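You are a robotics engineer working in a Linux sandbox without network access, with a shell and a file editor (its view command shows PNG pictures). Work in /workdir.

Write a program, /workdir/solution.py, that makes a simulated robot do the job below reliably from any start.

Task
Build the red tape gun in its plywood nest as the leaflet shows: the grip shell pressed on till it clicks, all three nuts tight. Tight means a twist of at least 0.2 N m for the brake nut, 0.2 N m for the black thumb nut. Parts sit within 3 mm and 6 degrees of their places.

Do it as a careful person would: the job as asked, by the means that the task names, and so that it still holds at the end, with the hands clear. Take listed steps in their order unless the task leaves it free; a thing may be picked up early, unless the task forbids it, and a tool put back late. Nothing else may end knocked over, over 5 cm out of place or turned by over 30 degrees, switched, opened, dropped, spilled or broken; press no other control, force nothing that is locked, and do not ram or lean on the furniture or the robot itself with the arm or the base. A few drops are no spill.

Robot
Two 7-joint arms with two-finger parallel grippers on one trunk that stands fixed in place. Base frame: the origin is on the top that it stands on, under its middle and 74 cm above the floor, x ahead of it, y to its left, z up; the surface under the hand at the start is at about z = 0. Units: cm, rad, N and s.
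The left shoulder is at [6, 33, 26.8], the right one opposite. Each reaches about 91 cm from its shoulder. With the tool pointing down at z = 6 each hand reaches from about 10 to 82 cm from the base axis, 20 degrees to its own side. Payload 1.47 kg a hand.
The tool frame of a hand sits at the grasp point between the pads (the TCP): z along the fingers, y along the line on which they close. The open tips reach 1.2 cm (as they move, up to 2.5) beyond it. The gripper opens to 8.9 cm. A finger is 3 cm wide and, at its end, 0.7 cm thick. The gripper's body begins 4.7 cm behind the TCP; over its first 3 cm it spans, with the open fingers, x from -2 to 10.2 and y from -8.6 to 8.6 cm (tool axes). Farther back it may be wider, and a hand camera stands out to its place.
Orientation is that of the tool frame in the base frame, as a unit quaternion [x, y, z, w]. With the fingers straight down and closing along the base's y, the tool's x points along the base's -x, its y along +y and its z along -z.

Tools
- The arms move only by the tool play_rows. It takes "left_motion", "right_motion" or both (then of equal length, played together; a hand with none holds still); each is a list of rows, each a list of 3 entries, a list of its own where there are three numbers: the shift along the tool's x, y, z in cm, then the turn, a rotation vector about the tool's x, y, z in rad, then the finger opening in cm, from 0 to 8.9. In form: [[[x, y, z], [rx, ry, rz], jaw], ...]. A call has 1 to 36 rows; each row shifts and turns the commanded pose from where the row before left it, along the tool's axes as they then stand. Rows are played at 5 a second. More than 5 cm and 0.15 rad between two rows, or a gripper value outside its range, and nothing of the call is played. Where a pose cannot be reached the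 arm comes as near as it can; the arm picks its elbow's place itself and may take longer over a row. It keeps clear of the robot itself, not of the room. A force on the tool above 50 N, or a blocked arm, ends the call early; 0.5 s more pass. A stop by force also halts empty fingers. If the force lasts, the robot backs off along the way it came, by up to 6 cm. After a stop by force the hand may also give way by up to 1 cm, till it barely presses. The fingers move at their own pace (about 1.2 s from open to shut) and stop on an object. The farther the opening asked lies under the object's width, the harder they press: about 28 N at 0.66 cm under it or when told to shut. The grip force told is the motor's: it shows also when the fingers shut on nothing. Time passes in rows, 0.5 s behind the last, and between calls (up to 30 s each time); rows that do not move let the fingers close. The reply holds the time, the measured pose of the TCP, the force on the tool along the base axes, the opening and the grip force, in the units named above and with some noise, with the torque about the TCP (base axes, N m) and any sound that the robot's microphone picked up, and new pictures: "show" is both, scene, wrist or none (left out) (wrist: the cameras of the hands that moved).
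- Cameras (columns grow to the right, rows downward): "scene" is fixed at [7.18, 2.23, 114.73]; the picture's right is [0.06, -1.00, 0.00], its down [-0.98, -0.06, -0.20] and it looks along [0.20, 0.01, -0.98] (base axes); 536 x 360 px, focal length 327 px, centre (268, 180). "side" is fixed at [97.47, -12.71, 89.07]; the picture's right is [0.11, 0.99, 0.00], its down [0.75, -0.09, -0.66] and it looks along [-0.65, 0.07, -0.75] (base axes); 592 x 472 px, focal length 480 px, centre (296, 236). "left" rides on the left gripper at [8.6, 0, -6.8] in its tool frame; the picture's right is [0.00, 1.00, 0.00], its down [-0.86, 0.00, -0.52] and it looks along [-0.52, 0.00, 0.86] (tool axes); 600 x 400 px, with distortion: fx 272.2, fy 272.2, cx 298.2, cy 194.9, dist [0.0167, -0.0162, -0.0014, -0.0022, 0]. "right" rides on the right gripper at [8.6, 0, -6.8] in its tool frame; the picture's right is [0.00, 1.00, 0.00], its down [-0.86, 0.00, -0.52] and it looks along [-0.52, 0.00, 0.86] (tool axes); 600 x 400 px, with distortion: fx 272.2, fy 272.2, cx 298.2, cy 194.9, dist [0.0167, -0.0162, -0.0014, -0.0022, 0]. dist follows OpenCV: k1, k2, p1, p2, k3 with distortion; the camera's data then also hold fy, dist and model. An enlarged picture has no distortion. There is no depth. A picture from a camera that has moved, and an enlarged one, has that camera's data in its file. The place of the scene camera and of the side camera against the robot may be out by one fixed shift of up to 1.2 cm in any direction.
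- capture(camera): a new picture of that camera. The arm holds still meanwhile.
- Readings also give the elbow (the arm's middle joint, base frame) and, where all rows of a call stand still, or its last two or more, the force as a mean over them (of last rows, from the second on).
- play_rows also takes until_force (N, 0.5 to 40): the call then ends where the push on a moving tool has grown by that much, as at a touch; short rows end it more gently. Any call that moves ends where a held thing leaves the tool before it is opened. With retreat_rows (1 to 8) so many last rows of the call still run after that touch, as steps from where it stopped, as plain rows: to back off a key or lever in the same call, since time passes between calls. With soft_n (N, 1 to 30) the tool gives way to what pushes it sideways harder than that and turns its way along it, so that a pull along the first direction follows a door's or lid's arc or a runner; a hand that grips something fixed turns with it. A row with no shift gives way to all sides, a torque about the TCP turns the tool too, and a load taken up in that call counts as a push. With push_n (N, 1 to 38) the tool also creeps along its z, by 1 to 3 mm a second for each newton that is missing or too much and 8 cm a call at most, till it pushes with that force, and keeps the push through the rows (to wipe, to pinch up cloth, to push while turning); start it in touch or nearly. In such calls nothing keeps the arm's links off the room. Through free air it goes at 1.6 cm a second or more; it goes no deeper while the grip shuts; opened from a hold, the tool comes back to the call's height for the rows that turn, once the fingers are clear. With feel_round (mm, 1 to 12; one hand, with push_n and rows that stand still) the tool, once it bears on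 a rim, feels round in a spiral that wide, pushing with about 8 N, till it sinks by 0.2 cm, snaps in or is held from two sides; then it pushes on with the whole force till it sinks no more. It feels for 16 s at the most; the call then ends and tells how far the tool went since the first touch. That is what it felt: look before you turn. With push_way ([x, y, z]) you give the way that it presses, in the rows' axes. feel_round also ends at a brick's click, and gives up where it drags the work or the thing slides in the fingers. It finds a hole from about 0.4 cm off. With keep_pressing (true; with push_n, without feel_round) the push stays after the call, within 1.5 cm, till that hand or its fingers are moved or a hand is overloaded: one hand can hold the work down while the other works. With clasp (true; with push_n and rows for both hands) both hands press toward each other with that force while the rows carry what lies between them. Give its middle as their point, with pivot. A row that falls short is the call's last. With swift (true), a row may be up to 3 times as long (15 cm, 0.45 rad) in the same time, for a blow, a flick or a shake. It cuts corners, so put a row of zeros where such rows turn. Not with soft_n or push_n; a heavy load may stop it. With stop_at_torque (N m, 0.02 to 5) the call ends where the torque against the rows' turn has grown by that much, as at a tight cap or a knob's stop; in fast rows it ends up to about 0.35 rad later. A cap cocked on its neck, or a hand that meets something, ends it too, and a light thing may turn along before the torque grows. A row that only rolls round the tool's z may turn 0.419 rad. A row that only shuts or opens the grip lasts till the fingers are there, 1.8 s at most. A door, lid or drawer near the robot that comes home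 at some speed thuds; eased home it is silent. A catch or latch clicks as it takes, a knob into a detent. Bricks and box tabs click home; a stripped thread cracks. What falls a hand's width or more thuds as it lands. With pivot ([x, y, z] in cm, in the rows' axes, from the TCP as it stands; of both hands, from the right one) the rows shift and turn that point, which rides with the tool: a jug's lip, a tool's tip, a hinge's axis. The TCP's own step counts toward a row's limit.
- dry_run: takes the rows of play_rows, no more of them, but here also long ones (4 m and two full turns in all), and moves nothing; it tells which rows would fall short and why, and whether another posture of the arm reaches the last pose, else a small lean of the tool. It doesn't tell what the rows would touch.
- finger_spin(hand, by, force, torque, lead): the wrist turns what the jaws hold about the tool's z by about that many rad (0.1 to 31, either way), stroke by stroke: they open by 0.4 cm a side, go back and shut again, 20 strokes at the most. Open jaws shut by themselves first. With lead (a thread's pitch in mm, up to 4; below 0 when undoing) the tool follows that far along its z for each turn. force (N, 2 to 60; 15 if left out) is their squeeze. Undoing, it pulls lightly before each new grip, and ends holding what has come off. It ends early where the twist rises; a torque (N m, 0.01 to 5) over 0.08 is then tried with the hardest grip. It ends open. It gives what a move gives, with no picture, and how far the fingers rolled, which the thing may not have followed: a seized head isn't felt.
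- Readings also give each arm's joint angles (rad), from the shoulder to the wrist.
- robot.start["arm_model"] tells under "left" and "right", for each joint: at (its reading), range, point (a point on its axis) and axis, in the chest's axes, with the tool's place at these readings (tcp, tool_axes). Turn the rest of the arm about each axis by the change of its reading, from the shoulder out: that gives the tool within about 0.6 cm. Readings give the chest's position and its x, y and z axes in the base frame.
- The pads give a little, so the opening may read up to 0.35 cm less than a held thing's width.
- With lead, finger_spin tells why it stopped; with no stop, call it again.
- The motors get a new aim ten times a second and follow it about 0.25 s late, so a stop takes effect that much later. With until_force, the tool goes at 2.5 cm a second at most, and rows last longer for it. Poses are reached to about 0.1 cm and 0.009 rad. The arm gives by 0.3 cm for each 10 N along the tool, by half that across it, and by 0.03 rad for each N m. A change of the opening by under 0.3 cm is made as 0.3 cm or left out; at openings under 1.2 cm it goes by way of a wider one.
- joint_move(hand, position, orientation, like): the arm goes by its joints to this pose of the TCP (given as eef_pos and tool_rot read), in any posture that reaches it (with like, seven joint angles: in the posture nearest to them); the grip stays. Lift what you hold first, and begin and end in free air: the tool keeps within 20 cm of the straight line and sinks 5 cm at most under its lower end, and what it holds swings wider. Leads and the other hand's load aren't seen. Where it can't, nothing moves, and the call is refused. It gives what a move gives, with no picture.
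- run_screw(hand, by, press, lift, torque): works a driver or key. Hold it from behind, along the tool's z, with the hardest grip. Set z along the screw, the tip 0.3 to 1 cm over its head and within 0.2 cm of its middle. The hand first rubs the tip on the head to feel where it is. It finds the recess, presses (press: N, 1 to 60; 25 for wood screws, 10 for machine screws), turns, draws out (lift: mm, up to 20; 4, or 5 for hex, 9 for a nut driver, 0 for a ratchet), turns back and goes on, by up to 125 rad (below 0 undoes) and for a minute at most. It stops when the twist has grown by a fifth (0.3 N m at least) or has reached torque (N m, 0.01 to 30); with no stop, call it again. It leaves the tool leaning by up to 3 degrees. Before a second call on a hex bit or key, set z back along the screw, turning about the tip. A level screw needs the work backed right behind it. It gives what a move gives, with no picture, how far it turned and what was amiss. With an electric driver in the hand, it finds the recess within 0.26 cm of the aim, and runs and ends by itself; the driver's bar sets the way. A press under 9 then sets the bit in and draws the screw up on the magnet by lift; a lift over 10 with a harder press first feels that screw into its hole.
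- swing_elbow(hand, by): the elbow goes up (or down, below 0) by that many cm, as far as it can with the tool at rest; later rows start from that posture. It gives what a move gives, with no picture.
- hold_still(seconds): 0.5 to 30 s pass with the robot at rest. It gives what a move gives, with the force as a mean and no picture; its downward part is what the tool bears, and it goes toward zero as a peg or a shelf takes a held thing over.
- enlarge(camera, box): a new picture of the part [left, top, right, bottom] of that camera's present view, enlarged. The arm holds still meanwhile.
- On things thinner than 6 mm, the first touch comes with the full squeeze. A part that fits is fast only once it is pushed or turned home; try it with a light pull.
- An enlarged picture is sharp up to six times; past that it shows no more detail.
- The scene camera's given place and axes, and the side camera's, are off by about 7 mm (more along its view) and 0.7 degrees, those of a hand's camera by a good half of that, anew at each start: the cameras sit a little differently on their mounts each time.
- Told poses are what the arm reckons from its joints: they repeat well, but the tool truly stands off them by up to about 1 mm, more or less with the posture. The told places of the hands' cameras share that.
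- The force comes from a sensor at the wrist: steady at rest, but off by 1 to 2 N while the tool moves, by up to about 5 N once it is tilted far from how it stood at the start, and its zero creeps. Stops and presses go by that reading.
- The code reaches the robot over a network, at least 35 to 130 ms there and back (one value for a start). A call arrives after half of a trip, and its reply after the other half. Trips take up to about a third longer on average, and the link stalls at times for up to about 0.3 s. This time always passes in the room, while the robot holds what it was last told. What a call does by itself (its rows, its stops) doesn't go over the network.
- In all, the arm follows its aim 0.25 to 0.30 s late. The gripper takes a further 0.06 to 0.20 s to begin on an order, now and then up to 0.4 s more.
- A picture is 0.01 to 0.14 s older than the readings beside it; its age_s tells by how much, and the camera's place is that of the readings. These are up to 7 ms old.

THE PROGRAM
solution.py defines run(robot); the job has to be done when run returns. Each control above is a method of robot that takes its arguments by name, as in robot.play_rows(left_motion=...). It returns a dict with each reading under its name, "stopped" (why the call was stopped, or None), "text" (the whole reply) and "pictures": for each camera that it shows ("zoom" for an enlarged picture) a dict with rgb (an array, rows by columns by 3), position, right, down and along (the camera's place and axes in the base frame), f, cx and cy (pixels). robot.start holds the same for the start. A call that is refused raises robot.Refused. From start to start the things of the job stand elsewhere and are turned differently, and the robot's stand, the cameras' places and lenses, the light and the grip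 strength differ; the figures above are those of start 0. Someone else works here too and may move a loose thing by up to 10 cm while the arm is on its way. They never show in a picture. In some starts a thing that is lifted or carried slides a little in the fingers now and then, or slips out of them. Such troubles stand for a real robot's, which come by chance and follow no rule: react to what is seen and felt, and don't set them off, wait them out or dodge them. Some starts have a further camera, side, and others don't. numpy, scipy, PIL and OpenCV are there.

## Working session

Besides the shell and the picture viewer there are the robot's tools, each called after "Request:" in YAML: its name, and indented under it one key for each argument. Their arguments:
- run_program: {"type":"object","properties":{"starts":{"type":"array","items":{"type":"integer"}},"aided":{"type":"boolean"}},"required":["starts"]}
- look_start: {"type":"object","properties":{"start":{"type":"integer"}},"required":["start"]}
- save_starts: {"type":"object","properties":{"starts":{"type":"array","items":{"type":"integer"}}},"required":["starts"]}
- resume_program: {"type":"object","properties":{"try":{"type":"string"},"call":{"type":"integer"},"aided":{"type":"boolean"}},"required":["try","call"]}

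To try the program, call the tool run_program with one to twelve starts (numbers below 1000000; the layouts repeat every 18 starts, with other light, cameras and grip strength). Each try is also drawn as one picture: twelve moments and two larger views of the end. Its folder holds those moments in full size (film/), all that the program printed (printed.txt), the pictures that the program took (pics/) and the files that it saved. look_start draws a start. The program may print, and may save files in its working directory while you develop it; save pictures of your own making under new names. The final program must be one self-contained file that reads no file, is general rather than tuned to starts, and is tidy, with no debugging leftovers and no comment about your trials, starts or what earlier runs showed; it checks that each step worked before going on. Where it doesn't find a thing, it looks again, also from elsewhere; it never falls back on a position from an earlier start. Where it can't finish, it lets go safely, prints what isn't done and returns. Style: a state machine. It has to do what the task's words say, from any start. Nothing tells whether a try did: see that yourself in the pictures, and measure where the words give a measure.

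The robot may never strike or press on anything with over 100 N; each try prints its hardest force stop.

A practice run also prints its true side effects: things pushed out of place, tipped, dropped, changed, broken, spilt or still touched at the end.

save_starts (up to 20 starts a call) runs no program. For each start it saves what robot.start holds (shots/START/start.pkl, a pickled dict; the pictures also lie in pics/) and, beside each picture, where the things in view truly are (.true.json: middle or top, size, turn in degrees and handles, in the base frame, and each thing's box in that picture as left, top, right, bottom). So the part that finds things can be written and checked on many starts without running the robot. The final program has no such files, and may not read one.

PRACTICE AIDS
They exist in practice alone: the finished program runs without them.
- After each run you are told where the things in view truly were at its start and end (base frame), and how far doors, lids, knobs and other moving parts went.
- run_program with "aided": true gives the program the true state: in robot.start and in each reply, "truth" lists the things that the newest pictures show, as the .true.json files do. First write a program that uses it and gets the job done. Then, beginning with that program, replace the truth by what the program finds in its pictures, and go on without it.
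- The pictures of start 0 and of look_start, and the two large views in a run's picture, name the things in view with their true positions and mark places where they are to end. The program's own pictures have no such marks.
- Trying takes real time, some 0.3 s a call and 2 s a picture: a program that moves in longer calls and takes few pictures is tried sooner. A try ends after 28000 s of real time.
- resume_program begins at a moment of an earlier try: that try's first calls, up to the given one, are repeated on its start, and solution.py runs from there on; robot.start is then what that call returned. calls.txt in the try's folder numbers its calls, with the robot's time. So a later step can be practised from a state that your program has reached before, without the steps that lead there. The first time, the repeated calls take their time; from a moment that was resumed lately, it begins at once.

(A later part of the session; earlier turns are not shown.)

```bash
cd /workdir; cat dev/src/40_arm.py dev/src/50_bench.py
```

```text
# ---------------------------------------------------------------- the arms

OPEN = 8.9
CAMERA_MOUNT = shift(8.66, 0.0, -6.77) @ turn(y=-0.5436) @ turn(z=math.pi / 2)
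ROWS_PER_CALL = 36
WIND_OFFSET = 0.25
SHOULDER_HEIGHT, UPPER_ARM, FOREARM, WRIST_OFFSET, WRIST_SPAN = 26.8, 29.8, 35.1, 7.6, 24.5
FOREARM_CRANK, LEAST_BEND = 0.22, 0.25


class Trouble(Exception):
    """Something did not go as planned; the text says what."""


def fingertip(opening):
    """How far the tips reach beyond the TCP."""
    return float(np.interp(opening, (0.0, 2.6, 3.6, 5.0, 7.0, OPEN), (2.5, 2.52, 2.46, 2.31, 1.89, 1.23)))


@functools.lru_cache(maxsize=None)
def gripper(opening, with_camera=True):
    """The gripper at this opening, in the tool's axes."""
    tip, half, shape = fingertip(opening), opening / 2, Shape()
    finger = ((1.5, 0.0, 0.7, 4.0, 0.0), (0.9, 0.7, 1.25, 4.0, 0.85), (1.5, 0.1, 1.5, 5.2, 3.8),
              (1.1, 0.5, 4.15, 10.0, 5.2))
    for side, (wide, inner, outer, back, front) in itertools.product((-1, 1), finger):
        outline = rectangle(-wide, wide, *sorted((side * (half + inner), side * (half + outer))))
        shape.block(outline, tip - back, tip - front)
    shape.block(rectangle(-2.4, 2.4, -5.0, 5.0), -8.0, -4.4)
    if with_camera:
        shape.block(rectangle(2.0, 11.5, -2.3, 2.3), -12.0, -5.6).block(rectangle(-5.6, 4.0, -5.0, 5.0), -17.0, -7.8)
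    return Kind("gripper", shape)


def pointing_down(position, toward):
    """The tool pose with the fingers straight down and the camera on the side of the heading toward."""
    return shift(*position) @ turn(z=toward) @ turn(x=math.pi)


def backed_off(tool, by):
    """The tool's pose drawn up as steeply as the pads can slide off what lies between them."""
    return shift(*(by * unit(UP - tool[2, 1] * tool[:3, 1]))) @ tool


class Arm:
    """One arm with its gripper and its camera."""

    def __init__(self, robot, hand):
        self.robot, self.hand = robot, hand
        self.side = 1 if hand == "left" else -1
        self.shoulder = np.array([6.0, 33.0 * self.side])
        self.lens = robot.start["pictures"][hand]
        self.mount = CAMERA_MOUNT
        self.calibrated = False
        self.jaw = OPEN
        self.load, self.hold = None, None
        self.heard, self.ways_back = "", []
        self.read(robot.start)

    def read(self, reply):
        rotation = Rotation.from_quat(reply[f"{self.hand}_tool_rot"]).as_matrix()
        self.tool = self.aim = pose(rotation, reply[f"{self.hand}_eef_pos"])
        self.heard += str(reply.get("heard", ""))
        self.width = reply[f"{self.hand}_gripper_width"]
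        self.force = np.array(reply[f"{self.hand}_force"])
        *_, roll, bend, self.wrist_joint = reply[f"{self.hand}_joint angles"]
        self.is_flipped = abs(roll) > math.pi / 2 and bend < 0.0
        self.wind_offset = WIND_OFFSET + math.pi * self.is_flipped
        self.elbow_height = reply[f"{self.hand}_elbow"][2]
        if self.load:
            self.load.where = self.tool @ self.hold
        return reply

    @property
    def down(self):
        """The way down in the tool's axes."""
        return (-self.tool[2, :3]).tolist()

    def polar(self, tool):
        """A pose as radius and bearing from the shoulder, height, and the angle of the last joint."""
        x, y = tool[:2, 3] - self.shoulder
        bearing = math.atan2(y, x)
        wind = wrap(self.side * (heading(tool) - bearing) + self.wind_offset)
        return np.array([math.hypot(x, y), bearing, tool[2, 3], wind])

    def discomfort(self, tool):
        """How far a pose has the wrist from where it suits the arm: 0 there, and 1 at about the limit of its reach."""
        wrist = place(tool, (0.0, 0.0, -WRIST_SPAN))
        span = np.linalg.norm(wrist - (*self.shoulder, SHOULDER_HEIGHT))
        from_other = np.linalg.norm(wrist[:2] - self.shoulder * [1, -1])
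        return max(0.0, (25.0 - span) / 5.0, (span - 64.0) / 7.0, (22.0 - from_other) / 3.5)

    def bend(self, tool):
        """About the angle of the sixth joint: where that goes through zero, the wrist may flip over."""
        wrist = place(tool, (0.0, 0.0, -WRIST_SPAN)) - (*self.shoulder, SHOULDER_HEIGHT)
        slope = math.atan2(tool[2, 2], tool[:2, 2] @ unit(wrist[:2]))
        out, up = np.linalg.norm(wrist[:2]) + WRIST_OFFSET * math.sin(slope), wrist[2] - WRIST_OFFSET * math.cos(slope)
        span = max(FOREARM - UPPER_ARM, math.hypot(out, up))
        cosine = (FOREARM ** 2 + span ** 2 - UPPER_ARM ** 2) / (2 * FOREARM * span)
        return math.atan2(up, out) - math.acos(min(1.0, cosine)) - FOREARM_CRANK - slope

    def eased(self, tool):
        """The pose with only as much of its tilt as leaves the wrist bent."""
        tools = [blend(tool, pointing_down(tool[:3, 3], heading(tool)), share) for share in np.linspace(0, 1, 6)]
        return next((tool for tool in tools if self.bend(tool) > LEAST_BEND), tools[-1])

    def arc(self, target, height, inside=None):
        """Waypoints up to height, round the shoulder (by way of the radius inside) and down to target."""
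        start, end = self.polar(self.tool), self.polar(target)
        start[3] = self.wrist_joint + wrap(start[3] - self.wrist_joint)
        start[2], end[2] = max(start[2], height), max(end[2], height)
        tilts = [turn(z=-heading(tool)) @ pose(tool[:3, :3]) for tool in (self.tool, target)]
        count = math.ceil(max(1.0, abs(end[1] - start[1]) / 0.3, abs(end[3] - start[3]) / 0.8, 5 * bool(inside)))
        waypoints = []
        for share in np.linspace(0, 1, count + 1):
            radius, bearing, z, wind = start + share * (end - start)
            if inside and 0 < share < 1:
                radius = inside
            position = self.shoulder + radius * np.array([math.cos(bearing), math.sin(bearing)])
            yaw = bearing + self.side * (wind - self.wind_offset)
            waypoints.append(shift(*position, z) @ turn(z=yaw) @ blend(*tilts, share))
        return [waypoints[0], *map(self.eased, waypoints), waypoints[-1], target]

    def rows(self, poses):
        return [[place(inverse(a), b[:3, 3]).tolist(), rotation_between(a, b).tolist(), self.jaw]
                for a, b in zip([self.aim] + poses, poses)]

    def reaches(self, waypoints):
        """Whether a dry run, in rows as fine as one call takes, gets through the waypoints."""
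        paths = (in_steps([self.aim] + waypoints, 4.5 * scale, 0.14 * scale) for scale in (1.0, 1.5, 2.2, 3.3, 5.0))
        poses = next((path for path in paths if len(path) <= ROWS_PER_CALL), waypoints)
        try:
            reply = self.robot.dry_run(**{f"{self.hand}_motion": self.rows(poses)})
        except self.robot.Refused:
            return False
        return not any("fall short" in key for key in reply)

    def play(self, poses, **options):
        """One row to each pose; gives why the call ended early, if it did.

        Rows are relative to the arm's aim, which is not told. It is kept here, and drawn toward the measured
        pose while nothing pushes the hand off it.
        """
        rows = {f"{self.hand}_motion": self.rows(poses)}
        reply = self.read(self.robot.play_rows(**rows, show="none", **options))
        stopped = reply["stopped"] or next((f"{key}: {reply[key]}" for key in reply if "out of reach" in key), None)
        if not stopped and np.linalg.norm(self.force) > 3.0:
            self.aim = poses[-1]
        elif not stopped and distance(self.tool, poses[-1]) < 0.2:
            self.aim = blend(poses[-1], self.tool, 0.3)
        return stopped

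    def follow(self, waypoints, step=4.0, **options):
        """Move through the waypoints by at most step a row; gives why the move ended early, if it did."""
        poses = in_steps([self.aim] + waypoints, step, 0.14)
        poses += poses[-1:]
        for first in range(0, len(poses), ROWS_PER_CALL):
            stopped = self.play(poses[first:first + ROWS_PER_CALL], **options)
            if stopped:
                return stopped
        return None

    def move(self, waypoints, step=4.0):
        """Follow waypoints on which nothing is expected to be in the way."""
        stopped = self.follow(waypoints, step)
        if stopped:
            raise Trouble(f"the {self.hand} arm was stopped on its way: {stopped}")

    def feel_for_hole(self, width):
        """Press the held part down lightly and feel round, width (mm) wide, till it sinks."""
        self.play([self.aim] * 2, push_n=5.0, feel_round=width, push_way=self.down)
        self.aim = self.tool

    def draw(self, move):
        """Make a move on the level while the tips press down lightly."""
        self.follow([move @ self.tool], step=0.4, push_n=4.0, push_way=self.down, until_force=15.0)
        self.aim = self.tool

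    def raised(self, height):
        """The tool's pose drawn up; with a load straight up, which does not pull on a pin."""
        return shift(z=height) @ self.tool if self.load else backed_off(self.tool, height)

    def rise(self, height):
        self.move([self.raised(height)], step=1.5)

    def raise_elbow(self):
        if self.elbow_height < 54.0:
            self.read(self.robot.swing_elbow(hand=self.hand, by=56.0 - self.elbow_height))

    def unflip(self, tool):
        """Go to a pose in free air by the joints, which sets the wrist right."""
        _, bearing, _, _ = self.polar(tool)
        like = [-self.side * bearing, -0.15, 0.0, 1.8, 0.0, 1.5, wrap(self.side * (heading(tool) - bearing))]
        orientation = Rotation.from_matrix(tool[:3, :3]).as_quat().tolist()
        self.read(self.robot.joint_move(hand=self.hand, position=tool[:3, 3].tolist(), orientation=orientation,
                                        like=like))

    def set_jaw(self, opening):
        self.jaw = float(np.clip(opening, 0.0, OPEN))
        self.play([self.aim] * 2)

    def picture(self, points):
        """An enlarged picture that takes in the points."""
        local = place(inverse(self.tool @ self.mount), points)
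        pixels = [self.lens["cx"], self.lens["cy"]] + self.lens["f"] * local[:, :2] / np.maximum(local[:, 2:], 1.0)
        size = np.array(self.lens["rgb"].shape[1::-1], float)
        low, high = np.clip(pixels.min(0), 0, size), np.clip(pixels.max(0), 0, size)
        half = size / 2 * np.clip(((high - low) / size).max(), 1 / 6, 0.999)
        middle = np.clip((low + high) / 2, half, size - half)
        box = np.r_[middle - half, middle + half]
        return self.robot.enlarge(camera=self.hand, box=box.tolist())["pictures"]["zoom"]


# ---------------------------------------------------------------- the bench: known things, and moves among them

CRUISE_HEIGHT, HIGH_HEIGHT, CARRY_CLEARANCE = 18.0, 36.0, SPINDLE_TOP + 1.5
FOREARM_RADIUS, FOOT_RADIUS = 5.5, 6.4
RESTS = ((44.0, 1.2, HIGH_HEIGHT), (44.0, 0.9, HIGH_HEIGHT), (36.0, 0.6, HIGH_HEIGHT), (46.0, 1.2, 22.0))


def robot_stand():
    """The camera pole and the feet of the arms."""
    pole = Kind("pole", Shape(1.0).block(ring((0, 0), 5.3), 0.0, 6.0).block(ring((0, 0), 2.3, 8), 6.0, 60.0))
    foot = Kind("arm foot", Shape(1.0).block(ring((0, 0), FOOT_RADIUS), 0.0, 30.0))
    return [Thing(pole, pose()), Thing(foot, shift(6.0, 33.0)), Thing(foot, shift(6.0, -33.0))]


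class Bench:
    def __init__(self, robot):
        self.robot, self.arms = robot, [Arm(robot, hand) for hand in ("left", "right")]
        self.stand = robot_stand()
        self.things, self.zones = list(self.stand), []
        self.working = None

    @property
    def obstacles(self):
        return self.things + self.zones

    @contextlib.contextmanager
    def without(self, thing):
        """Leave a thing out of account for a while."""
        self.things.remove(thing)
        try:
            yield
        finally:
            self.things.append(thing)

    def clearance(self, mover, skip=()):
        """No more than the least gap between a thing and the others."""
        least, back = math.inf, inverse(mover.where)
        for thing in self.obstacles:
            apart = np.linalg.norm(thing.centre - mover.centre) - thing.kind.radius - mover.kind.radius
            if thing not in skip and apart < 2.0:
                relative, own, other = back @ thing.where, mover.kind.shape, thing.kind.shape
                least = min(least, own.gap(place(relative, other.skin)).min(),
                            other.gap(place(inverse(relative), own.corners)).min())
        return least

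    def room(self, arm, tool, opening, skip=()):
        """The least gap between the things and the hand or the forearm, with the tool at this pose."""
        inward = unit(np.r_[arm.shoulder - tool[:2, 3], 0.0])
        wrist = place(tool, (0.0, 0.0, -WRIST_SPAN))
        joints = np.array([place(tool, (0.0, 0.0, -19.0))] + [wrist + span * inward for span in (0, 7, 14)])
        forearm = min((thing.kind.shape.gap(place(inverse(thing.where), joints)).min()
                       for thing in self.obstacles if thing not in self.stand), default=math.inf)
        hand = Thing(gripper(round(opening, 1)), tool)
        return min(forearm - FOREARM_RADIUS, hand.corners[:, 2].min(), self.clearance(hand, (arm.load, *skip)))

    def is_free(self, arm, waypoints):
        for tool in in_steps(waypoints, 3.0, 0.3):
            if self.room(arm, tool, arm.jaw) < 1.0:
                return False
            if arm.load and self.clearance(Thing(arm.load.kind, tool @ arm.hold), (arm.load,)) < 0.8:
                return False
        return True

    def route(self, arm, target, then=()):
        """Waypoints to target that keep clear of everything and from where the poses then are in reach."""
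        ways = [(CRUISE_HEIGHT, None), (CRUISE_HEIGHT, 30.0), (CRUISE_HEIGHT, 42.0), (HIGH_HEIGHT, None)]
        if arm.load:
            ways.insert(0, (CARRY_CLEARANCE + arm.tool[2, 3] - arm.load.corners[:, 2].min(), None))
        for height, inside in ways:
            waypoints = arm.arc(target, height, inside)
            if self.is_free(arm, waypoints[:-1]) and arm.reaches(waypoints + list(then)):
                return waypoints
        return None

    def travel(self, arm, target, then=()):
        """Go to target if there is a way, and from there to the poses then."""
        self.call_on(arm)
        if arm.is_flipped and not arm.load:
            with contextlib.suppress(Trouble, self.robot.Refused):
                self.park(arm)
        waypoints = self.route(arm, target, then)
        if waypoints is None:
            return False
        arm.ways_back = [*arm.ways_back[-3:], waypoints[-2::-1]]
        stopped = arm.follow(waypoints, step=3.0 if arm.load else 4.5)
        if stopped and "out of reach" not in stopped:
            raise Trouble(f"the {arm.hand} arm was stopped on its way: {stopped}")
        if stopped:
            self.step_out(arm)
        return not stopped

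    def park(self, arm):
        """Take an arm high up and out to its own side, if need be by first going back the way it came."""
        for radius, bearing, height in RESTS:
            bearing *= arm.side
            position = arm.shoulder + radius * np.array([math.cos(bearing), math.sin(bearing)])
            rest = pointing_down((*position, height), bearing - 1.6 * arm.side)
            waypoints = self.route(arm, rest)
            if waypoints and not arm.follow(waypoints, step=4.5):
                arm.ways_back = []
                if arm.is_flipped:
                    arm.unflip(shift(z=HIGH_HEIGHT - height) @ rest)
                return arm.raise_elbow()
        if not arm.ways_back:
            raise Trouble(f"the {arm.hand} arm found no way to its rest")
        arm.follow([shift(z=max(0.0, CRUISE_HEIGHT - tool[2, 3])) @ tool for tool in arm.ways_back.pop()])
        return self.park(arm)

    def step_out(self, arm):
        """Take a hand that is close to one of the shoulders away from it, at its present height."""
        for foot in self.stand[1:]:
            away = (arm.tool[:3, 3] - foot.centre) * [1, 1, 0]
            tool = shift(*(6.0 * unit(away))) @ arm.tool
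            if np.linalg.norm(away) < 23.0 and self.is_free(arm, [arm.tool, tool]):
                arm.follow([tool], step=1.5)

    def call_on(self, arm):
        """Make room for an arm to work."""
        if self.working is not arm:
            self.park(next(other for other in self.arms if other is not arm))
            self.working = arm

    def by_nearness(self, *points):
        """The arms, the one first that has the points in easier reach."""
        def effort(arm):
            radii = [np.linalg.norm(point[:2] - arm.shoulder) for point in points]
            return max(max(radius - 45.0, 2 * (30.0 - radius)) for radius in radii) - 6.0 * (arm is self.working)
        return sorted(self.arms, key=effort)

    def view(self, arm, points):
        """A view of the points from where the arm is."""
        hand = Thing(gripper(round(arm.width, 1), with_camera=False), arm.tool)
        return View(arm.picture(points), arm.tool @ arm.mount, hand, self.things)

    def look(self, arm, points, height, toward, best_slant=0.38):
        """A view of the points from about the heading toward, with the TCP height above them, or None."""
        middle, options = points.mean(0), []
        marks = np.vstack([points, middle]) + 2.5 * UP
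        others = [thing for thing in self.things if thing.kind.radius > 12.0 and thing.kind is not FRAME]
        for slant, aside in itertools.product((0.38, 0.52, 0.66), np.arange(-6, 6) * FULL_TURN / 12):
            way = np.array([math.cos(toward + aside), math.sin(toward + aside), 0.0])
            offset = (height - arm.mount[2, 3]) * math.tan(slant) - arm.mount[0, 3]
            tool = pointing_down(middle + height * UP + offset * way, toward + aside)
            radius, bearing, _, wind = arm.polar(tool)
            hidden = 1.0 - in_sight(marks, place(tool, arm.mount[:3, 3]), others).mean()
            is_crowded = np.linalg.norm(tool[:2, 3] - arm.shoulder * [1, -1]) < 20.0
            if 14.0 < radius < 76.0 and abs(bearing) < 2.1 and abs(wind) < 2.9 and not is_crowded:
                stretch = max(0.0, 24.0 - radius, radius - 66.0) / 5
                options.append((abs(aside) + 3 * abs(slant - best_slant) + 3 * hidden + stretch, tool))
        options = (tool for _, tool in sorted(options, key=lambda option: option[0])
                   if self.room(arm, tool, arm.jaw) > 1.5)
        for tool in itertools.islice(options, 5):
            if self.travel(arm, tool):
                return self.view(arm, points)
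        return None

    def look_with_either(self, points, height, toward, best_slant=0.38):
        for arm in self.by_nearness(points.mean(0)):
            view = self.look(arm, points, height, toward, best_slant)
            if view:
                return [view]
        return []

    def free_spots(self, arms, area, radius, near):
        """Spots on the table: first those with ample room for this radius, the handiest for all these arms first."""
        xs, ys = (np.arange(low, high, 3.0) for low, high in zip(*area))
        spots = np.array([(x, y, 0.5) for x in xs for y in ys])
        gaps = np.min([thing.kind.shape.gap(place(inverse(thing.where), spots)) for thing in self.obstacles], axis=0)
        costs = np.max([np.abs(np.linalg.norm(spots[:, :2] - arm.shoulder, axis=1) - 42.0) for arm in arms], axis=0)
        costs += 0.3 * np.linalg.norm(spots - near, axis=1) - 2.0 * np.minimum(gaps, radius + 7.0)
        costs += 8.0 * np.maximum(0.0, radius + 2.0 - gaps)
        return [spots[index] * [1, 1, 0] for index in np.argsort(costs) if gaps[index] > 3.0]
```

```bash
cd /workdir; cat dev/t_insp.py; cat dev/t_follow.py; cat dev/sub.py; cat dev/brief.sh
```

```text
"""inspection fits with a stale seat"""
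exec(open('/workdir/dev/rv.py').read())
rng=np.random.default_rng(0)
def trial(j,views,seat,blurs,sp):
    step,part=j.step,j.part; trials=[(0.0,None)]
    for above in np.arange(0.0, step.entry - step.height + 0.1, 0.45):
        where, score = fit(part.kind, shift(z=above) @ seat, views, sp, blurs)
        if np.linalg.norm((where - seat)[:2, 3]) < 0.5 and where[2, 3] > seat[2, 3] - 0.3:
            trials.append((score * (0.9 if above else 1.0), where))
    s,w=max(trials,key=lambda t:t[0]); return f'{s/part.kind.clarity:.2f}@{(w-seat)[2,3] if s else 0:+.1f}'
for run in sys.argv[1:]:
  D=rviews(run)
  for f in sorted(glob.glob(run+'/st_*_inspect.pkl')):
    n=int(f.split('st_')[1][:4]); j=rstate(run,n,'inspect'); ids=[d['no'] for d in D if d['state']==n][:2]
    j.part.where=j.seat
    views=[rview(D,i,j.bench.things) for i in ids]; out=[]; a=rng.uniform(0,6.3)
    for off in (0,0.3):
        seat=shift(off*math.cos(a),off*math.sin(a))@j.seat
        out+=[trial(j,views,seat,b,sp) for b,sp in (((0.2,0.1,0.05,0.03),ON_PIN),((0.3,0.2,0.1,0.05,0.03),(0.2,0.2,0.3,0.02,0.02,0.15)),((0.4,0.3,0.2,0.1,0.05,0.03),(0.3,0.3,0.1,0.01,0.01,0.15)))]+['|']
    print(run[5:],n,j.part.kind.name[:14].ljust(14),' '.join(out),flush=True)
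"""frame following: compare settings on recorded align views"""
exec(open('/workdir/dev/rv.py').read())
for run in sys.argv[1:]:
  D=rviews(run)
  for f in sorted(glob.glob(run+'/st_*_align.pkl')):
    n=int(f.split('st_')[1][:4]); j=rstate(run,n,'align'); ids=[d['no'] for d in D if d['state']==n][:2]
    if len(ids)<2: continue
    views=[rview(D,i,j.bench.things) for i in ids]; last=j.frame.where; w0=shift(*last[:2, 3]) @ turn(z=heading(last)); out=[]
    for sp,bl in ((IN_POCKET,(0.12, 0.07, 0.04)),((0.3,0.3,0.02,0.002,0.002,0.03),(0.25,0.18,0.12,0.07,0.04))):
        w,s=fit(FRAME,w0,views,sp,bl); out.append(f'{s:.2f} {(w-w0)[:2,3].round(2)} {heading(w)-heading(w0):.3f}')
    print(run[5:],n,j.part.kind.name,'|'.join(out))
def sub(path, *pairs):
    path='/workdir/dev/'+path
    s=open(path).read()
    for a,b in pairs:
        assert s.count(a)==1,(path,a,s.count(a))
        s=s.replace(a,b)
    open(path,'w').write(s)
#!/bin/bash
# brief.sh RUN : compact story of a run
awk '/^\[[0-9]+ t=/{n=$1; sub(/\[/,"",n)} /^DROP|^TROUBLE|^SKIP|SEEK|   pick|next_part|CRASH/{print n": "$0}' $1/out.txt | sed 's/array//g; s/the held thing left the tool/LEFT/; s/arm was stopped on its way//; s/  */ /g' | cut -c1-${2:-170}
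```

```bash
cd /workdir; cat dev/src/55_grasp.py dev/src/37_search.py
```

```text
# ---------------------------------------------------------------- where the hand takes a part, and where it lets go

SLOPES = ((0.0,), (0.3, -0.3), (0.45, -0.45), (0.8, -0.8), (0.6, -0.6), (1.0, -1.0))
STEEPEST = 1.02
RELEASE_PLAY = 0.7
THIN_MARGIN = -0.1
MOST_DROP, MOST_DROP_ON_TABLE = 2.4, 0.5
TIPS_AT = 1.3
LEDGES = {BOARD: (BOARD_OUTLINE, BOARD_TOP), NEST: (NEST_OUTLINE, NEST_TOP)}
STANDS, RIGHTS_ITSELF, LIES_ON_SIDE, LIES_ANYHOW = range(4)
HAND_ATTITUDES = np.array([(turn(x=roll) @ turn(y=pitch) @ UPSIDE_DOWN)[:3, :3] for roll in np.linspace(-0.8, 0.8, 17)
                           for pitch in np.linspace(-1.01, 1.01, 35)])


@dataclass
class Pick:
    """A grip, tilted about the pads' line and set aside along their width; hold is the part's pose in the tool."""
    grip: Grip
    tilt: float
    aside: float
    tool: np.ndarray
    hold: np.ndarray

    @property
    def opening(self):
        return min(OPEN, self.grip.width + self.grip.play)

    @property
    def is_firm(self):
        return self.overlap > min(1.0, 0.6 * np.ptp(self.grip.bearing))

    @property
    def overlap(self):
        """How long a stretch of the part both pads bear on; a staggered grip twists it off their rims."""
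        line = np.outer(np.arange(*self.grip.bearing, 0.02), UP)
        points = place(self.hold @ self.grip.axes, [line + (side * self.grip.stagger, 0, 0) for side in (-0.5, 0.5)])
        behind_tips = fingertip(self.grip.width) - points[..., 2]
        from_rim = np.min([1.5 - np.abs(points[..., 0]), behind_tips, 3.7 - behind_tips], axis=0)
        return 0.02 * (from_rim > 0.1 + 0.4 * abs(self.grip.stagger)).sum(1).min()


@dataclass
class Landing:
    """A part's pose at rest, and how far above it the fingers have to let go."""
    where: np.ndarray
    drop: float


def grasp_of(grip, tilt=0.0, aside=0.0):
    """The tool's pose in the part's axes."""
    return grip.axes @ turn(y=tilt) @ shift(aside, 0.0, grip.depth - fingertip(grip.width))


def is_likely_in_reach(arm, tool):
    """Whether the arm can be expected to take a pose; it keeps off its feet as if the fingers were wide open."""
    if math.pi - lean(tool) > STEEPEST or abs(arm.polar(tool)[3]) > 2.85 or arm.discomfort(tool) > 1.0:
        return False
    hand = place(tool, gripper(OPEN).shape.skin)[:, :2]
    return all(np.linalg.norm(hand - arm.shoulder * [1, side], axis=1).min() > FOOT_RADIUS + 0.3 for side in (1, -1))


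def least_lift(bench, arm, tool, opening, margin, most, skip=()):
    """How far the hand has to stay above this pose to keep the margin there and on its way up, or None."""
    lift = 0.0
    while lift <= most:
        short = margin - bench.room(arm, backed_off(tool, lift), opening, skip)
        if short <= 0.0:
            above = (bench.room(arm, backed_off(tool, lift + rise), opening, skip) for rise in (1.0, 2.5, 5.0, 9.0))
            return lift if all(room >= margin for room in above) else None
        lift += max(0.04, short)
    return None


def strain(bench, arm, tool, opening, skip=()):
    """What speaks against a pose of the hand: a wound-up or straight wrist, a hard reach, and things close by."""
    tight = 0.6 - min(0.6, bench.room(arm, backed_off(tool, 0.6), opening, skip))
    wrist = 0.15 * arm.polar(tool)[3] ** 2 + 4.0 * max(0.0, LEAST_BEND - arm.bend(tool))
    return wrist + 3.5 * arm.discomfort(tool) + 6.0 * tight


def plan_pick(bench, arm, part, where, grip, tilt, aside, caution=1.0):
    """The pick of a part at where that is as deep as the things round it allow; None if that is too shallow.

    A part that is thin or lies on its side needs the tips right down on what it lies on.
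    """
    tool = where @ grasp_of(grip, tilt, aside)
    pick = Pick(grip, tilt, aside, tool, inverse(tool) @ where)
    if not is_likely_in_reach(arm, backed_off(tool, 1.0)):
        return None
    margin = THIN_MARGIN if np.ptp(grip.bearing) < THIN else 0.12 * caution
    most = part.corners[:, 2].max() - Thing(gripper(round(grip.width, 1)), tool).corners[:, 2].min()
    for opening, skip in ((pick.opening, ()), (grip.width, (part,))):
        lift = least_lift(bench, arm, pick.tool, opening, margin, most, skip)
        if lift is None:
            return None
        pick.tool, most = backed_off(pick.tool, lift), most - lift
    pick.hold = inverse(pick.tool) @ where
    if margin > 0.0 and abs(where[2, 2]) < 0.5 and pick.overlap < 1.2:
        pick.tool = backed_off(pick.tool, -min(margin + 0.04, distance(pick.tool, tool)))
        pick.hold = inverse(pick.tool) @ where
    return pick if pick.overlap >= caution * min(0.5, 0.5 * np.ptp(grip.bearing)) else None


def picks(bench, arm, part, slopes):
    """The ways in which the arm might take a part with the fingers at one of these slopes, the best first."""
    kind, options = part.kind, []
    poses = [part.where]
    if not kind.period and 0.05 < lean(part.where) < 3.0:
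        poses = [part.where @ turn(z=math.atan2(part.where[2, 1], part.where[2, 0]))]
    if kind.two_way:
        poses.append(kind.turned_over(poses[0])[0])
        poses = [where for where in poses if lean(where) < 2.2]
    for where, grip in itertools.product(poses, kind.grips):
        ups = (where @ grip.axes)[2, :3]
        if abs(ups[1]) > 0.55 or ups[2] > grip.most_upward:
            continue
        for slope, share in itertools.product(slopes, (0.0, 0.5, -0.5, 1.0, -1.0) if grip.slack else (0.0,)):
            pick = plan_pick(bench, arm, part, where, grip, math.atan2(-ups[0], -ups[2]) + slope, share * grip.slack)
            if pick:
                cost = strain(bench, arm, pick.tool, pick.opening, (part,)) + 0.3 * grip.width + 3 * abs(ups[1])
                cost += 2.0 * abs(grip.stagger)
                cost += 1.5 * abs(pick.aside) + 0.3 * np.linalg.norm((grip.axes[:3, 3] - kind.middle)[:2])
                options.append((cost - 2.0 * min(1.5, pick.overlap), pick))
    return [pick for _, pick in sorted(options, key=lambda option: option[0])]


def landings(bench, arm, part, grip, hold, rests, most_drop):
    """The rests in which the arm might leave a part that it holds in this way, the best first."""
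    opening, options = min(OPEN, grip.width + RELEASE_PLAY), []
    for where in rests:
        tool = where @ inverse(hold)
        if is_likely_in_reach(arm, tool):
            drop = least_lift(bench, arm, tool, opening, 0.17, most_drop, (part,))
            if drop is not None:
                cost = drop + strain(bench, arm, backed_off(tool, drop), opening, (part,))
                options.append((cost, Landing(where, drop)))
    return [landing for _, landing in sorted(options, key=lambda option: option[0])]


def turned_alike(kind, where):
    """The poses that look like this one."""
    period = kind.period if kind.period > 1.0 else FULL_TURN / 24
    return [where @ turn(z=angle) for angle in np.arange(0.0, FULL_TURN - 0.01, period)]


def table_rest(kind, grip, hold):
    """The best way to leave a part that is held in this way on the table: its grade, and the pose at the origin."""
    attitudes = np.array([np.eye(3), *(HAND_ATTITUDES @ hold[:3, :3])])
    ups = attitudes[:, 2]
    leans = np.arccos(np.clip(ups[:, 2], -1.0, 1.0))
    further = unit(ups * [1, 1, 0]) * np.sin(leans + 0.4)[:, None] + np.outer(np.cos(leans + 0.4), UP)
    heights, further_heights = (((kind.middle - kind.shape.corners) @ way.T).max(0) for way in (ups, further))
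    hand = Thing(gripper(round(min(OPEN, grip.width + RELEASE_PLAY), 1)), inverse(hold))
    drops = np.maximum(0.0, 0.2 - heights - ((hand.corners - kind.middle) @ ups.T).min(0))
    is_on_side = np.abs(leans - math.pi / 2) < 0.3
    grades = np.select([leans < 0.01, (leans < 1.25) & (further_heights > heights), is_on_side],
                       [STANDS, RIGHTS_ITSELF, LIES_ON_SIDE], LIES_ANYHOW)
    is_awkward = (drops > MOST_DROP_ON_TABLE) | (-ups @ hold[2, :3] < math.cos(STEEPEST))
    best = np.argmin(100 * is_awkward + 20 * grades + heights + drops)
    return grades[best], kind.resting(attitudes[best])


def rests_on_edges(rest, ledge):
    """The poses in which a lying blade has only its top end on a board, and the move by which it tips off from there.

    It then leans on the edge with its foot on the table, so that there is room under it for the pads.
    """
    outline, top = LEDGES[ledge.kind]
    level, rests = shift(TIPS_AT) @ turn(z=math.pi - math.atan2(rest[1, 2], rest[0, 2])) @ rest, []
    for a, b in zip(outline, np.roll(outline, -1, 0)):
        edge = ledge.where @ shift(*a, top) @ turn(z=math.atan2(a[0] - b[0], b[1] - a[1]))
        rests += [edge @ shift(y=along) @ level for along in np.arange(4.0, np.linalg.norm(b - a) - 3.9, 2.5)]
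    return rests, inverse(level) @ turn(y=math.asin(top / level[0, 3])) @ level


def can_be_stood_up(bench, kind, where):
    """Whether one firm pick would do to get a part from this pose on to its foot."""
    return any(pick.is_firm and arm.bend(pick.tool) > 0.0 and table_rest(kind, pick.grip, pick.hold)[0] == STANDS
               for slopes in SLOPES[1:4] for arm in bench.arms
               for pick in picks(bench, arm, Thing(kind, where), slopes))


def settled(part):
    """A leaning part's pose once it has come down on the side that is lowest."""
    ups = part.where[2, :3]
    axis = np.abs(ups).argmax()
    level = turn(*np.cross(np.sign(ups[axis]) * part.where[:3, axis], UP)) @ part.where
    return shift(*part.centre[:2]) @ part.kind.resting(level, part.corners[:, 2].min())


def drags(bench, part):
    """Ways to draw a part into the open with the shut fingers on its top, the best first: (arm, first pose, move)."""
    tips, options = shift(*part.centre[:2], part.corners[:, 2].max()), []
    tools = [tips @ turn(z=toward) @ turn(x=math.pi) @ turn(y=tilt) @ shift(z=-fingertip(0.0))
             for tilt in (0.0, 0.4, -0.4) for toward in np.arange(12) * FULL_TURN / 12]
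    with bench.without(part):
        for length, way in itertools.product((3, 6, 9), ring((0, 0), 1.0, 12)):
            moves = [shift(*(along * way)) for along in range(length + 1)]
            passing = [Thing(part.kind, shift(z=0.3) @ move @ part.where) for move in moves[1:]]
            if min(map(bench.clearance, passing)) < -0.05:
                continue
            last = Thing(part.kind, moves[-2] @ settled(part))
            cost = length + 4.0 * min(arm.discomfort(moves[-1] @ tools[0]) for arm in bench.arms)
            cost += 10.0 * (bench.clearance(Thing(part.kind, shift(z=0.4) @ last.where)) < 0.0)
            cost += 10.0 * (not any(picks(bench, arm, last, SLOPES[0]) for arm in bench.arms))
            for arm in bench.arms:
                clear = (tool for tool in sorted(tools, key=arm.discomfort) if all(
                    is_likely_in_reach(arm, move @ tool) and bench.room(arm, move @ tool, 0.0) > 0.1 for move in moves))
                options += [(cost + strain(bench, arm, tool, 0.0), arm, tool, moves[-1])
                            for tool in itertools.islice(clear, 3)]
    return [option[1:] for option in sorted(options, key=lambda option: option[0])]


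# ---------------------------------------------------------------- searching the views for a kind of thing

SEED_CELL, SAMPLES = 0.4, 60
STANDING = (0.3, 0.3, 0.03, 0.003, 0.003, 0.1)
LOOSE = (0.4, 0.4, 0.4, 0.15, 0.15, 0.15)
SETTLING = (0.25, 0.15, 0.09, 0.07)


def best_first(trials):
    return sorted(trials, key=lambda trial: -trial[0])


def seeds_for(kind, views, area, count):
    """The spots of the area (its two corners) where the views best show an unknown thing of the kind's colour.

    A thing has edges in several directions, unlike a shadow's border or the rim of the table.
    """
    xs, ys = (np.arange(low, high, SEED_CELL) for low, high in zip(*area))
    heights = kind.perch + 0.3 + kind.middle[2] * np.array((0.2, 1.0, 2.0) if kind.middle[2] > 2.0 else (1.0,))
    grids = np.stack(np.broadcast_arrays(xs[:, None], ys, heights[:, None, None]), -1)
    totals, weights = np.zeros(grids.shape[:3]), np.full(grids.shape[:3], 0.3)
    spread = max(0.6, 0.45 * kind.radius) / SEED_CELL
    for view in views:
        free = view.unexplained(0.0 if kind is BOARD else NEST_TOP)
        layers = np.dstack([np.ones_like(free), kind.colour.likeness(view), *view.edge_field]) * free[..., None]
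        layers = cv2.blur(layers, (5, 5))
        for pixels, total, weight in zip(view.project(grids), totals, weights):
            samples = view.sample(layers, pixels) * view.contains(pixels)[..., None]
            seen, colour, edges, cosine, sine = cv2.GaussianBlur(samples, (0, 0), spread).transpose(2, 0, 1)
            total += np.sqrt(np.maximum(0.0, colour * (edges - np.hypot(cosine, sine) - 0.1 * seen)))
            weight += seen
    grid, level, seeds = grids[0], (totals / weights).max(0), []
    while len(seeds) < count and level.max() > 0.02:
        seeds.append(grid.reshape(-1, 3)[level.argmax()] * [1, 1, 0])
        level[np.linalg.norm((grid - seeds[-1])[..., :2], axis=2) < max(2.2, kind.radius)] = 0.0
    return seeds


def best_pose(kind, rest, views, seed, reach, cell, yaws=None):
    """The best of the poses on a grid round seed, as (score, pose); rest is the pose at the origin."""
    steps = np.arange(-reach, reach + cell / 2, cell)
    offsets = np.array([(x, y, 0.0) for x in steps for y in steps])
    if yaws is None:
        period = kind.period if lean(rest) < 0.01 else FULL_TURN
        yaws = np.linspace(0, period, max(1, math.ceil(period * kind.radius / (1.5 * cell))), endpoint=False)
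    best = (-1.0, None)
    for yaw in yaws:
        where = shift(*seed) @ turn(z=yaw) @ rest
        total, weight = np.zeros(len(offsets)), 30
        for view in views:
            points, _, normals, _ = view.visible_edges(kind.shape, where)
            pick = np.linspace(0, len(points) - 1, min(len(points), 90)).astype(int)
            if len(pick) > 10:
                tolerance = 0.7 * cell * view.pixels_per_cm(seed)
                pixels = view.project(place(where, points[pick]) + offsets[:, None])
                total += view.edge_response(pixels, normals[pick], tolerance).sum(1)
                weight += len(pick)
        if total.max() / weight > best[0]:
            best = (total.max() / weight, shift(*offsets[total.argmax()]) @ where)
    return best


def has_its_colour(kind, where, views):
    """Whether as much of a thing's outline is filled with its kind's colour as should be."""
    points = place(where, kind.shape.inside)
    shares = [view.sample(kind.colour.likeness(view), view.project(points[view.sees(points, kind.shape)])[None])
              for view in views if view.sees(points, kind.shape).any()]
    return bool(shares) and kind.colour.share[0] <= np.mean(np.hstack(shares)) <= kind.colour.share[1]


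def upright_fits(kind, views, seed, floors, reach):
    """Fits, as (score, pose), of a kind that stands on one of the floors within reach of seed."""
    cell = 0.05 * kind.radius + 0.11
    trials = (best_pose(kind, kind.resting(UPRIGHT, floor), views, seed, reach, cell) for floor in floors)
    return [fit(kind, where, views, STANDING, (cell, 0.6 * cell, 0.09, 0.07))[::-1]
            for score, where in trials if score > 0.1]


@functools.lru_cache(maxsize=None)
def attitudes_of(kind):
    """Rotations on a grid over all the ways in which a kind can lie, and how far below its middle it then reaches."""
    step, most, turns = min(0.45, 1.1 / kind.radius), math.pi / (1 + kind.two_way), []
    for tilt in np.linspace(0.0, most, math.ceil(most / step) + 1):
        yaws = np.linspace(0.0, FULL_TURN, max(1, math.ceil(FULL_TURN * math.sin(tilt) / step)), endpoint=False)
        spins = np.linspace(0.0, kind.period, max(1, round(kind.period / step)), endpoint=False)
        turns += [(turn(z=yaw) @ turn(x=tilt) @ turn(z=spin))[:3, :3] for yaw in yaws for spin in spins]
    return [(rotation, ((kind.middle - kind.shape.corners) @ rotation[2]).max()) for rotation in turns]


@functools.lru_cache(maxsize=None)
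def template(kind, direction):
    """From a kind's middle: edge points that show from this direction, a step along each edge, and inner points."""
    eye = kind.middle + 30.0 * unit(direction)
    points, tangents, _ = kind.shape.edges(eye)
    seen = np.flatnonzero(~kind.shape.hides(points, eye))
    seen = seen[np.linspace(0, len(seen) - 1, SAMPLES).astype(int)]
    points = [points[seen], points[seen] + 0.01 * tangents[seen], kind.shape.inside[:SAMPLES // 3]]
    return np.vstack(points) - kind.middle


class Scan:
    """How well one view shows the edges and the colour of a kind, for many places of its middle at once."""

    def __init__(self, kind, view, middles, cell):
        self.kind, self.view, self.middle = kind, view, middles.mean(0)
        self.stride = size = max(1, round(0.7 * cell * view.pixels_per_cm(self.middle)))
        free = view.unexplained(NEST_TOP, skip=LEAFLET)
        colour = cv2.blur(kind.colour.likeness(view) * free, (size, size))
        layers = np.vstack([view.edge_layers(size, free), [contrast(colour, 8 * size + 9)]])
        layers, margin = layers[:, ::size, ::size], math.ceil(3.0 * kind.radius / cell)
        spots = np.round(view.project(middles) / size).astype(int)[:, ::-1]
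        spots = np.clip(spots, -margin, np.array(layers.shape[1:]) + margin)
        layers = np.pad(layers, ((0, 0), *2 * [(2 * margin, 2 * margin + 1)]))
        self.windows = np.lib.stride_tricks.sliding_window_view(layers, np.ptp(spots, axis=0) + 1, (1, 2))
        self.spots, self.corner, self.margin = tuple((spots - spots.min(0)).T), spots.min(0) + 2 * margin, margin

    def votes(self, rotation):
        toward = unit((self.view.camera[:3, 3] - self.middle) @ rotation)
        points = template(self.kind, tuple(np.round(5 * toward).astype(int)))
        pixels = self.view.project(self.middle + points @ rotation.T) - self.view.project(self.middle)
        edge, ahead, inner = np.split(pixels, [SAMPLES, 2 * SAMPLES])
        layers = np.r_[direction_of((ahead - edge)[:, ::-1] * [1, -1]), np.full(len(inner), DIRECTIONS)]
        steps = np.clip(np.round(np.vstack([edge, inner]) / self.stride), -self.margin, self.margin).astype(int)
        rows, columns = (self.corner + steps[:, ::-1]).T
        return self.windows[layers, rows, columns].sum(0, dtype=np.int16)[self.spots]


def tumbled_fits(kind, views, centre, reach):
    """Fits, as (score, pose), of a kind that lies or leans anyhow, its middle within reach (x, y, z) of centre."""
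    cell, trials = 0.07 * kind.radius + 0.15, []
    middles = centre + np.array(list(itertools.product(*(np.arange(-half, half + cell / 2, cell) for half in reach))))
    scans = [Scan(kind, view, middles, cell) for view in views]
    for rotation, depth in attitudes_of(kind) if scans else ():
        votes = sum(scan.votes(rotation) for scan in scans) * (middles[:, 2] > depth - 0.5)
        for _ in range(3):
            best = votes.argmax()
            trials.append((votes[best], pose(rotation, middles[best] - rotation @ kind.middle)))
            if len(attitudes_of(kind)) > 1000:
                break
            votes[np.linalg.norm(middles - middles[best], axis=1) < 2.5 * cell] = 0
    fits = [fit(kind, where, views, LOOSE, (0.4, 0.25, 0.15))[::-1] for _, where in best_first(trials)[:45]]
    fits = [fit(kind, where, views, LOOSE, SETTLING)[::-1] for _, where in best_first(fits)[:15]]
    for _, where in best_first(fits)[:1]:
        fits += [fit(kind, other, views, LOOSE, SETTLING)[::-1] for other in kind.turned_over(where)]
    return fits


def calibrate(views, frame, mount):
    """The camera's true mount and the frame's pose that fit views from several sides, and the fit's score."""
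    targets = []
    for view in views:
        _, where = best_pose(FRAME, turn(z=heading(frame)), [view], frame[:3, 3], 2.5, 0.3, (-0.03, 0.0, 0.03))
        where, _ = fit(FRAME, frame if where is None else where, [view], [1, 1, 1, 0.02, 0.02, 0.03],
                       (0.4, 0.25, 0.15, 0.08))
        targets.append(view.project(place(where, FRAME.shape.corners)))
    spread = np.array([1.0, 1.0, 0.03, 0.002, 0.002, 0.05, 0.6, 0.6, 0.6, 0.012, 0.012, 0.012])

    def locate(values, index):
        views[index].camera = views[index].hand.where @ mount @ twist(values[6:])
        return frame @ twist(values[:6])

    def misses(values):
        corners = [place(locate(values, index), FRAME.shape.corners) for index in range(len(views))]
        pixels = [view.project(points) - target for view, points, target in zip(views, corners, targets)]
        return np.r_[np.ravel(pixels) / 10, values / spread]

    first = least_squares(misses, np.zeros(12), loss="soft_l1", x_scale=spread).x
    values, score = adjust(views, FRAME.shape, locate, spread, (0.15, 0.08, 0.05, 0.03), first)
    return mount @ twist(values[6:]), frame @ twist(values[:6]), score
```

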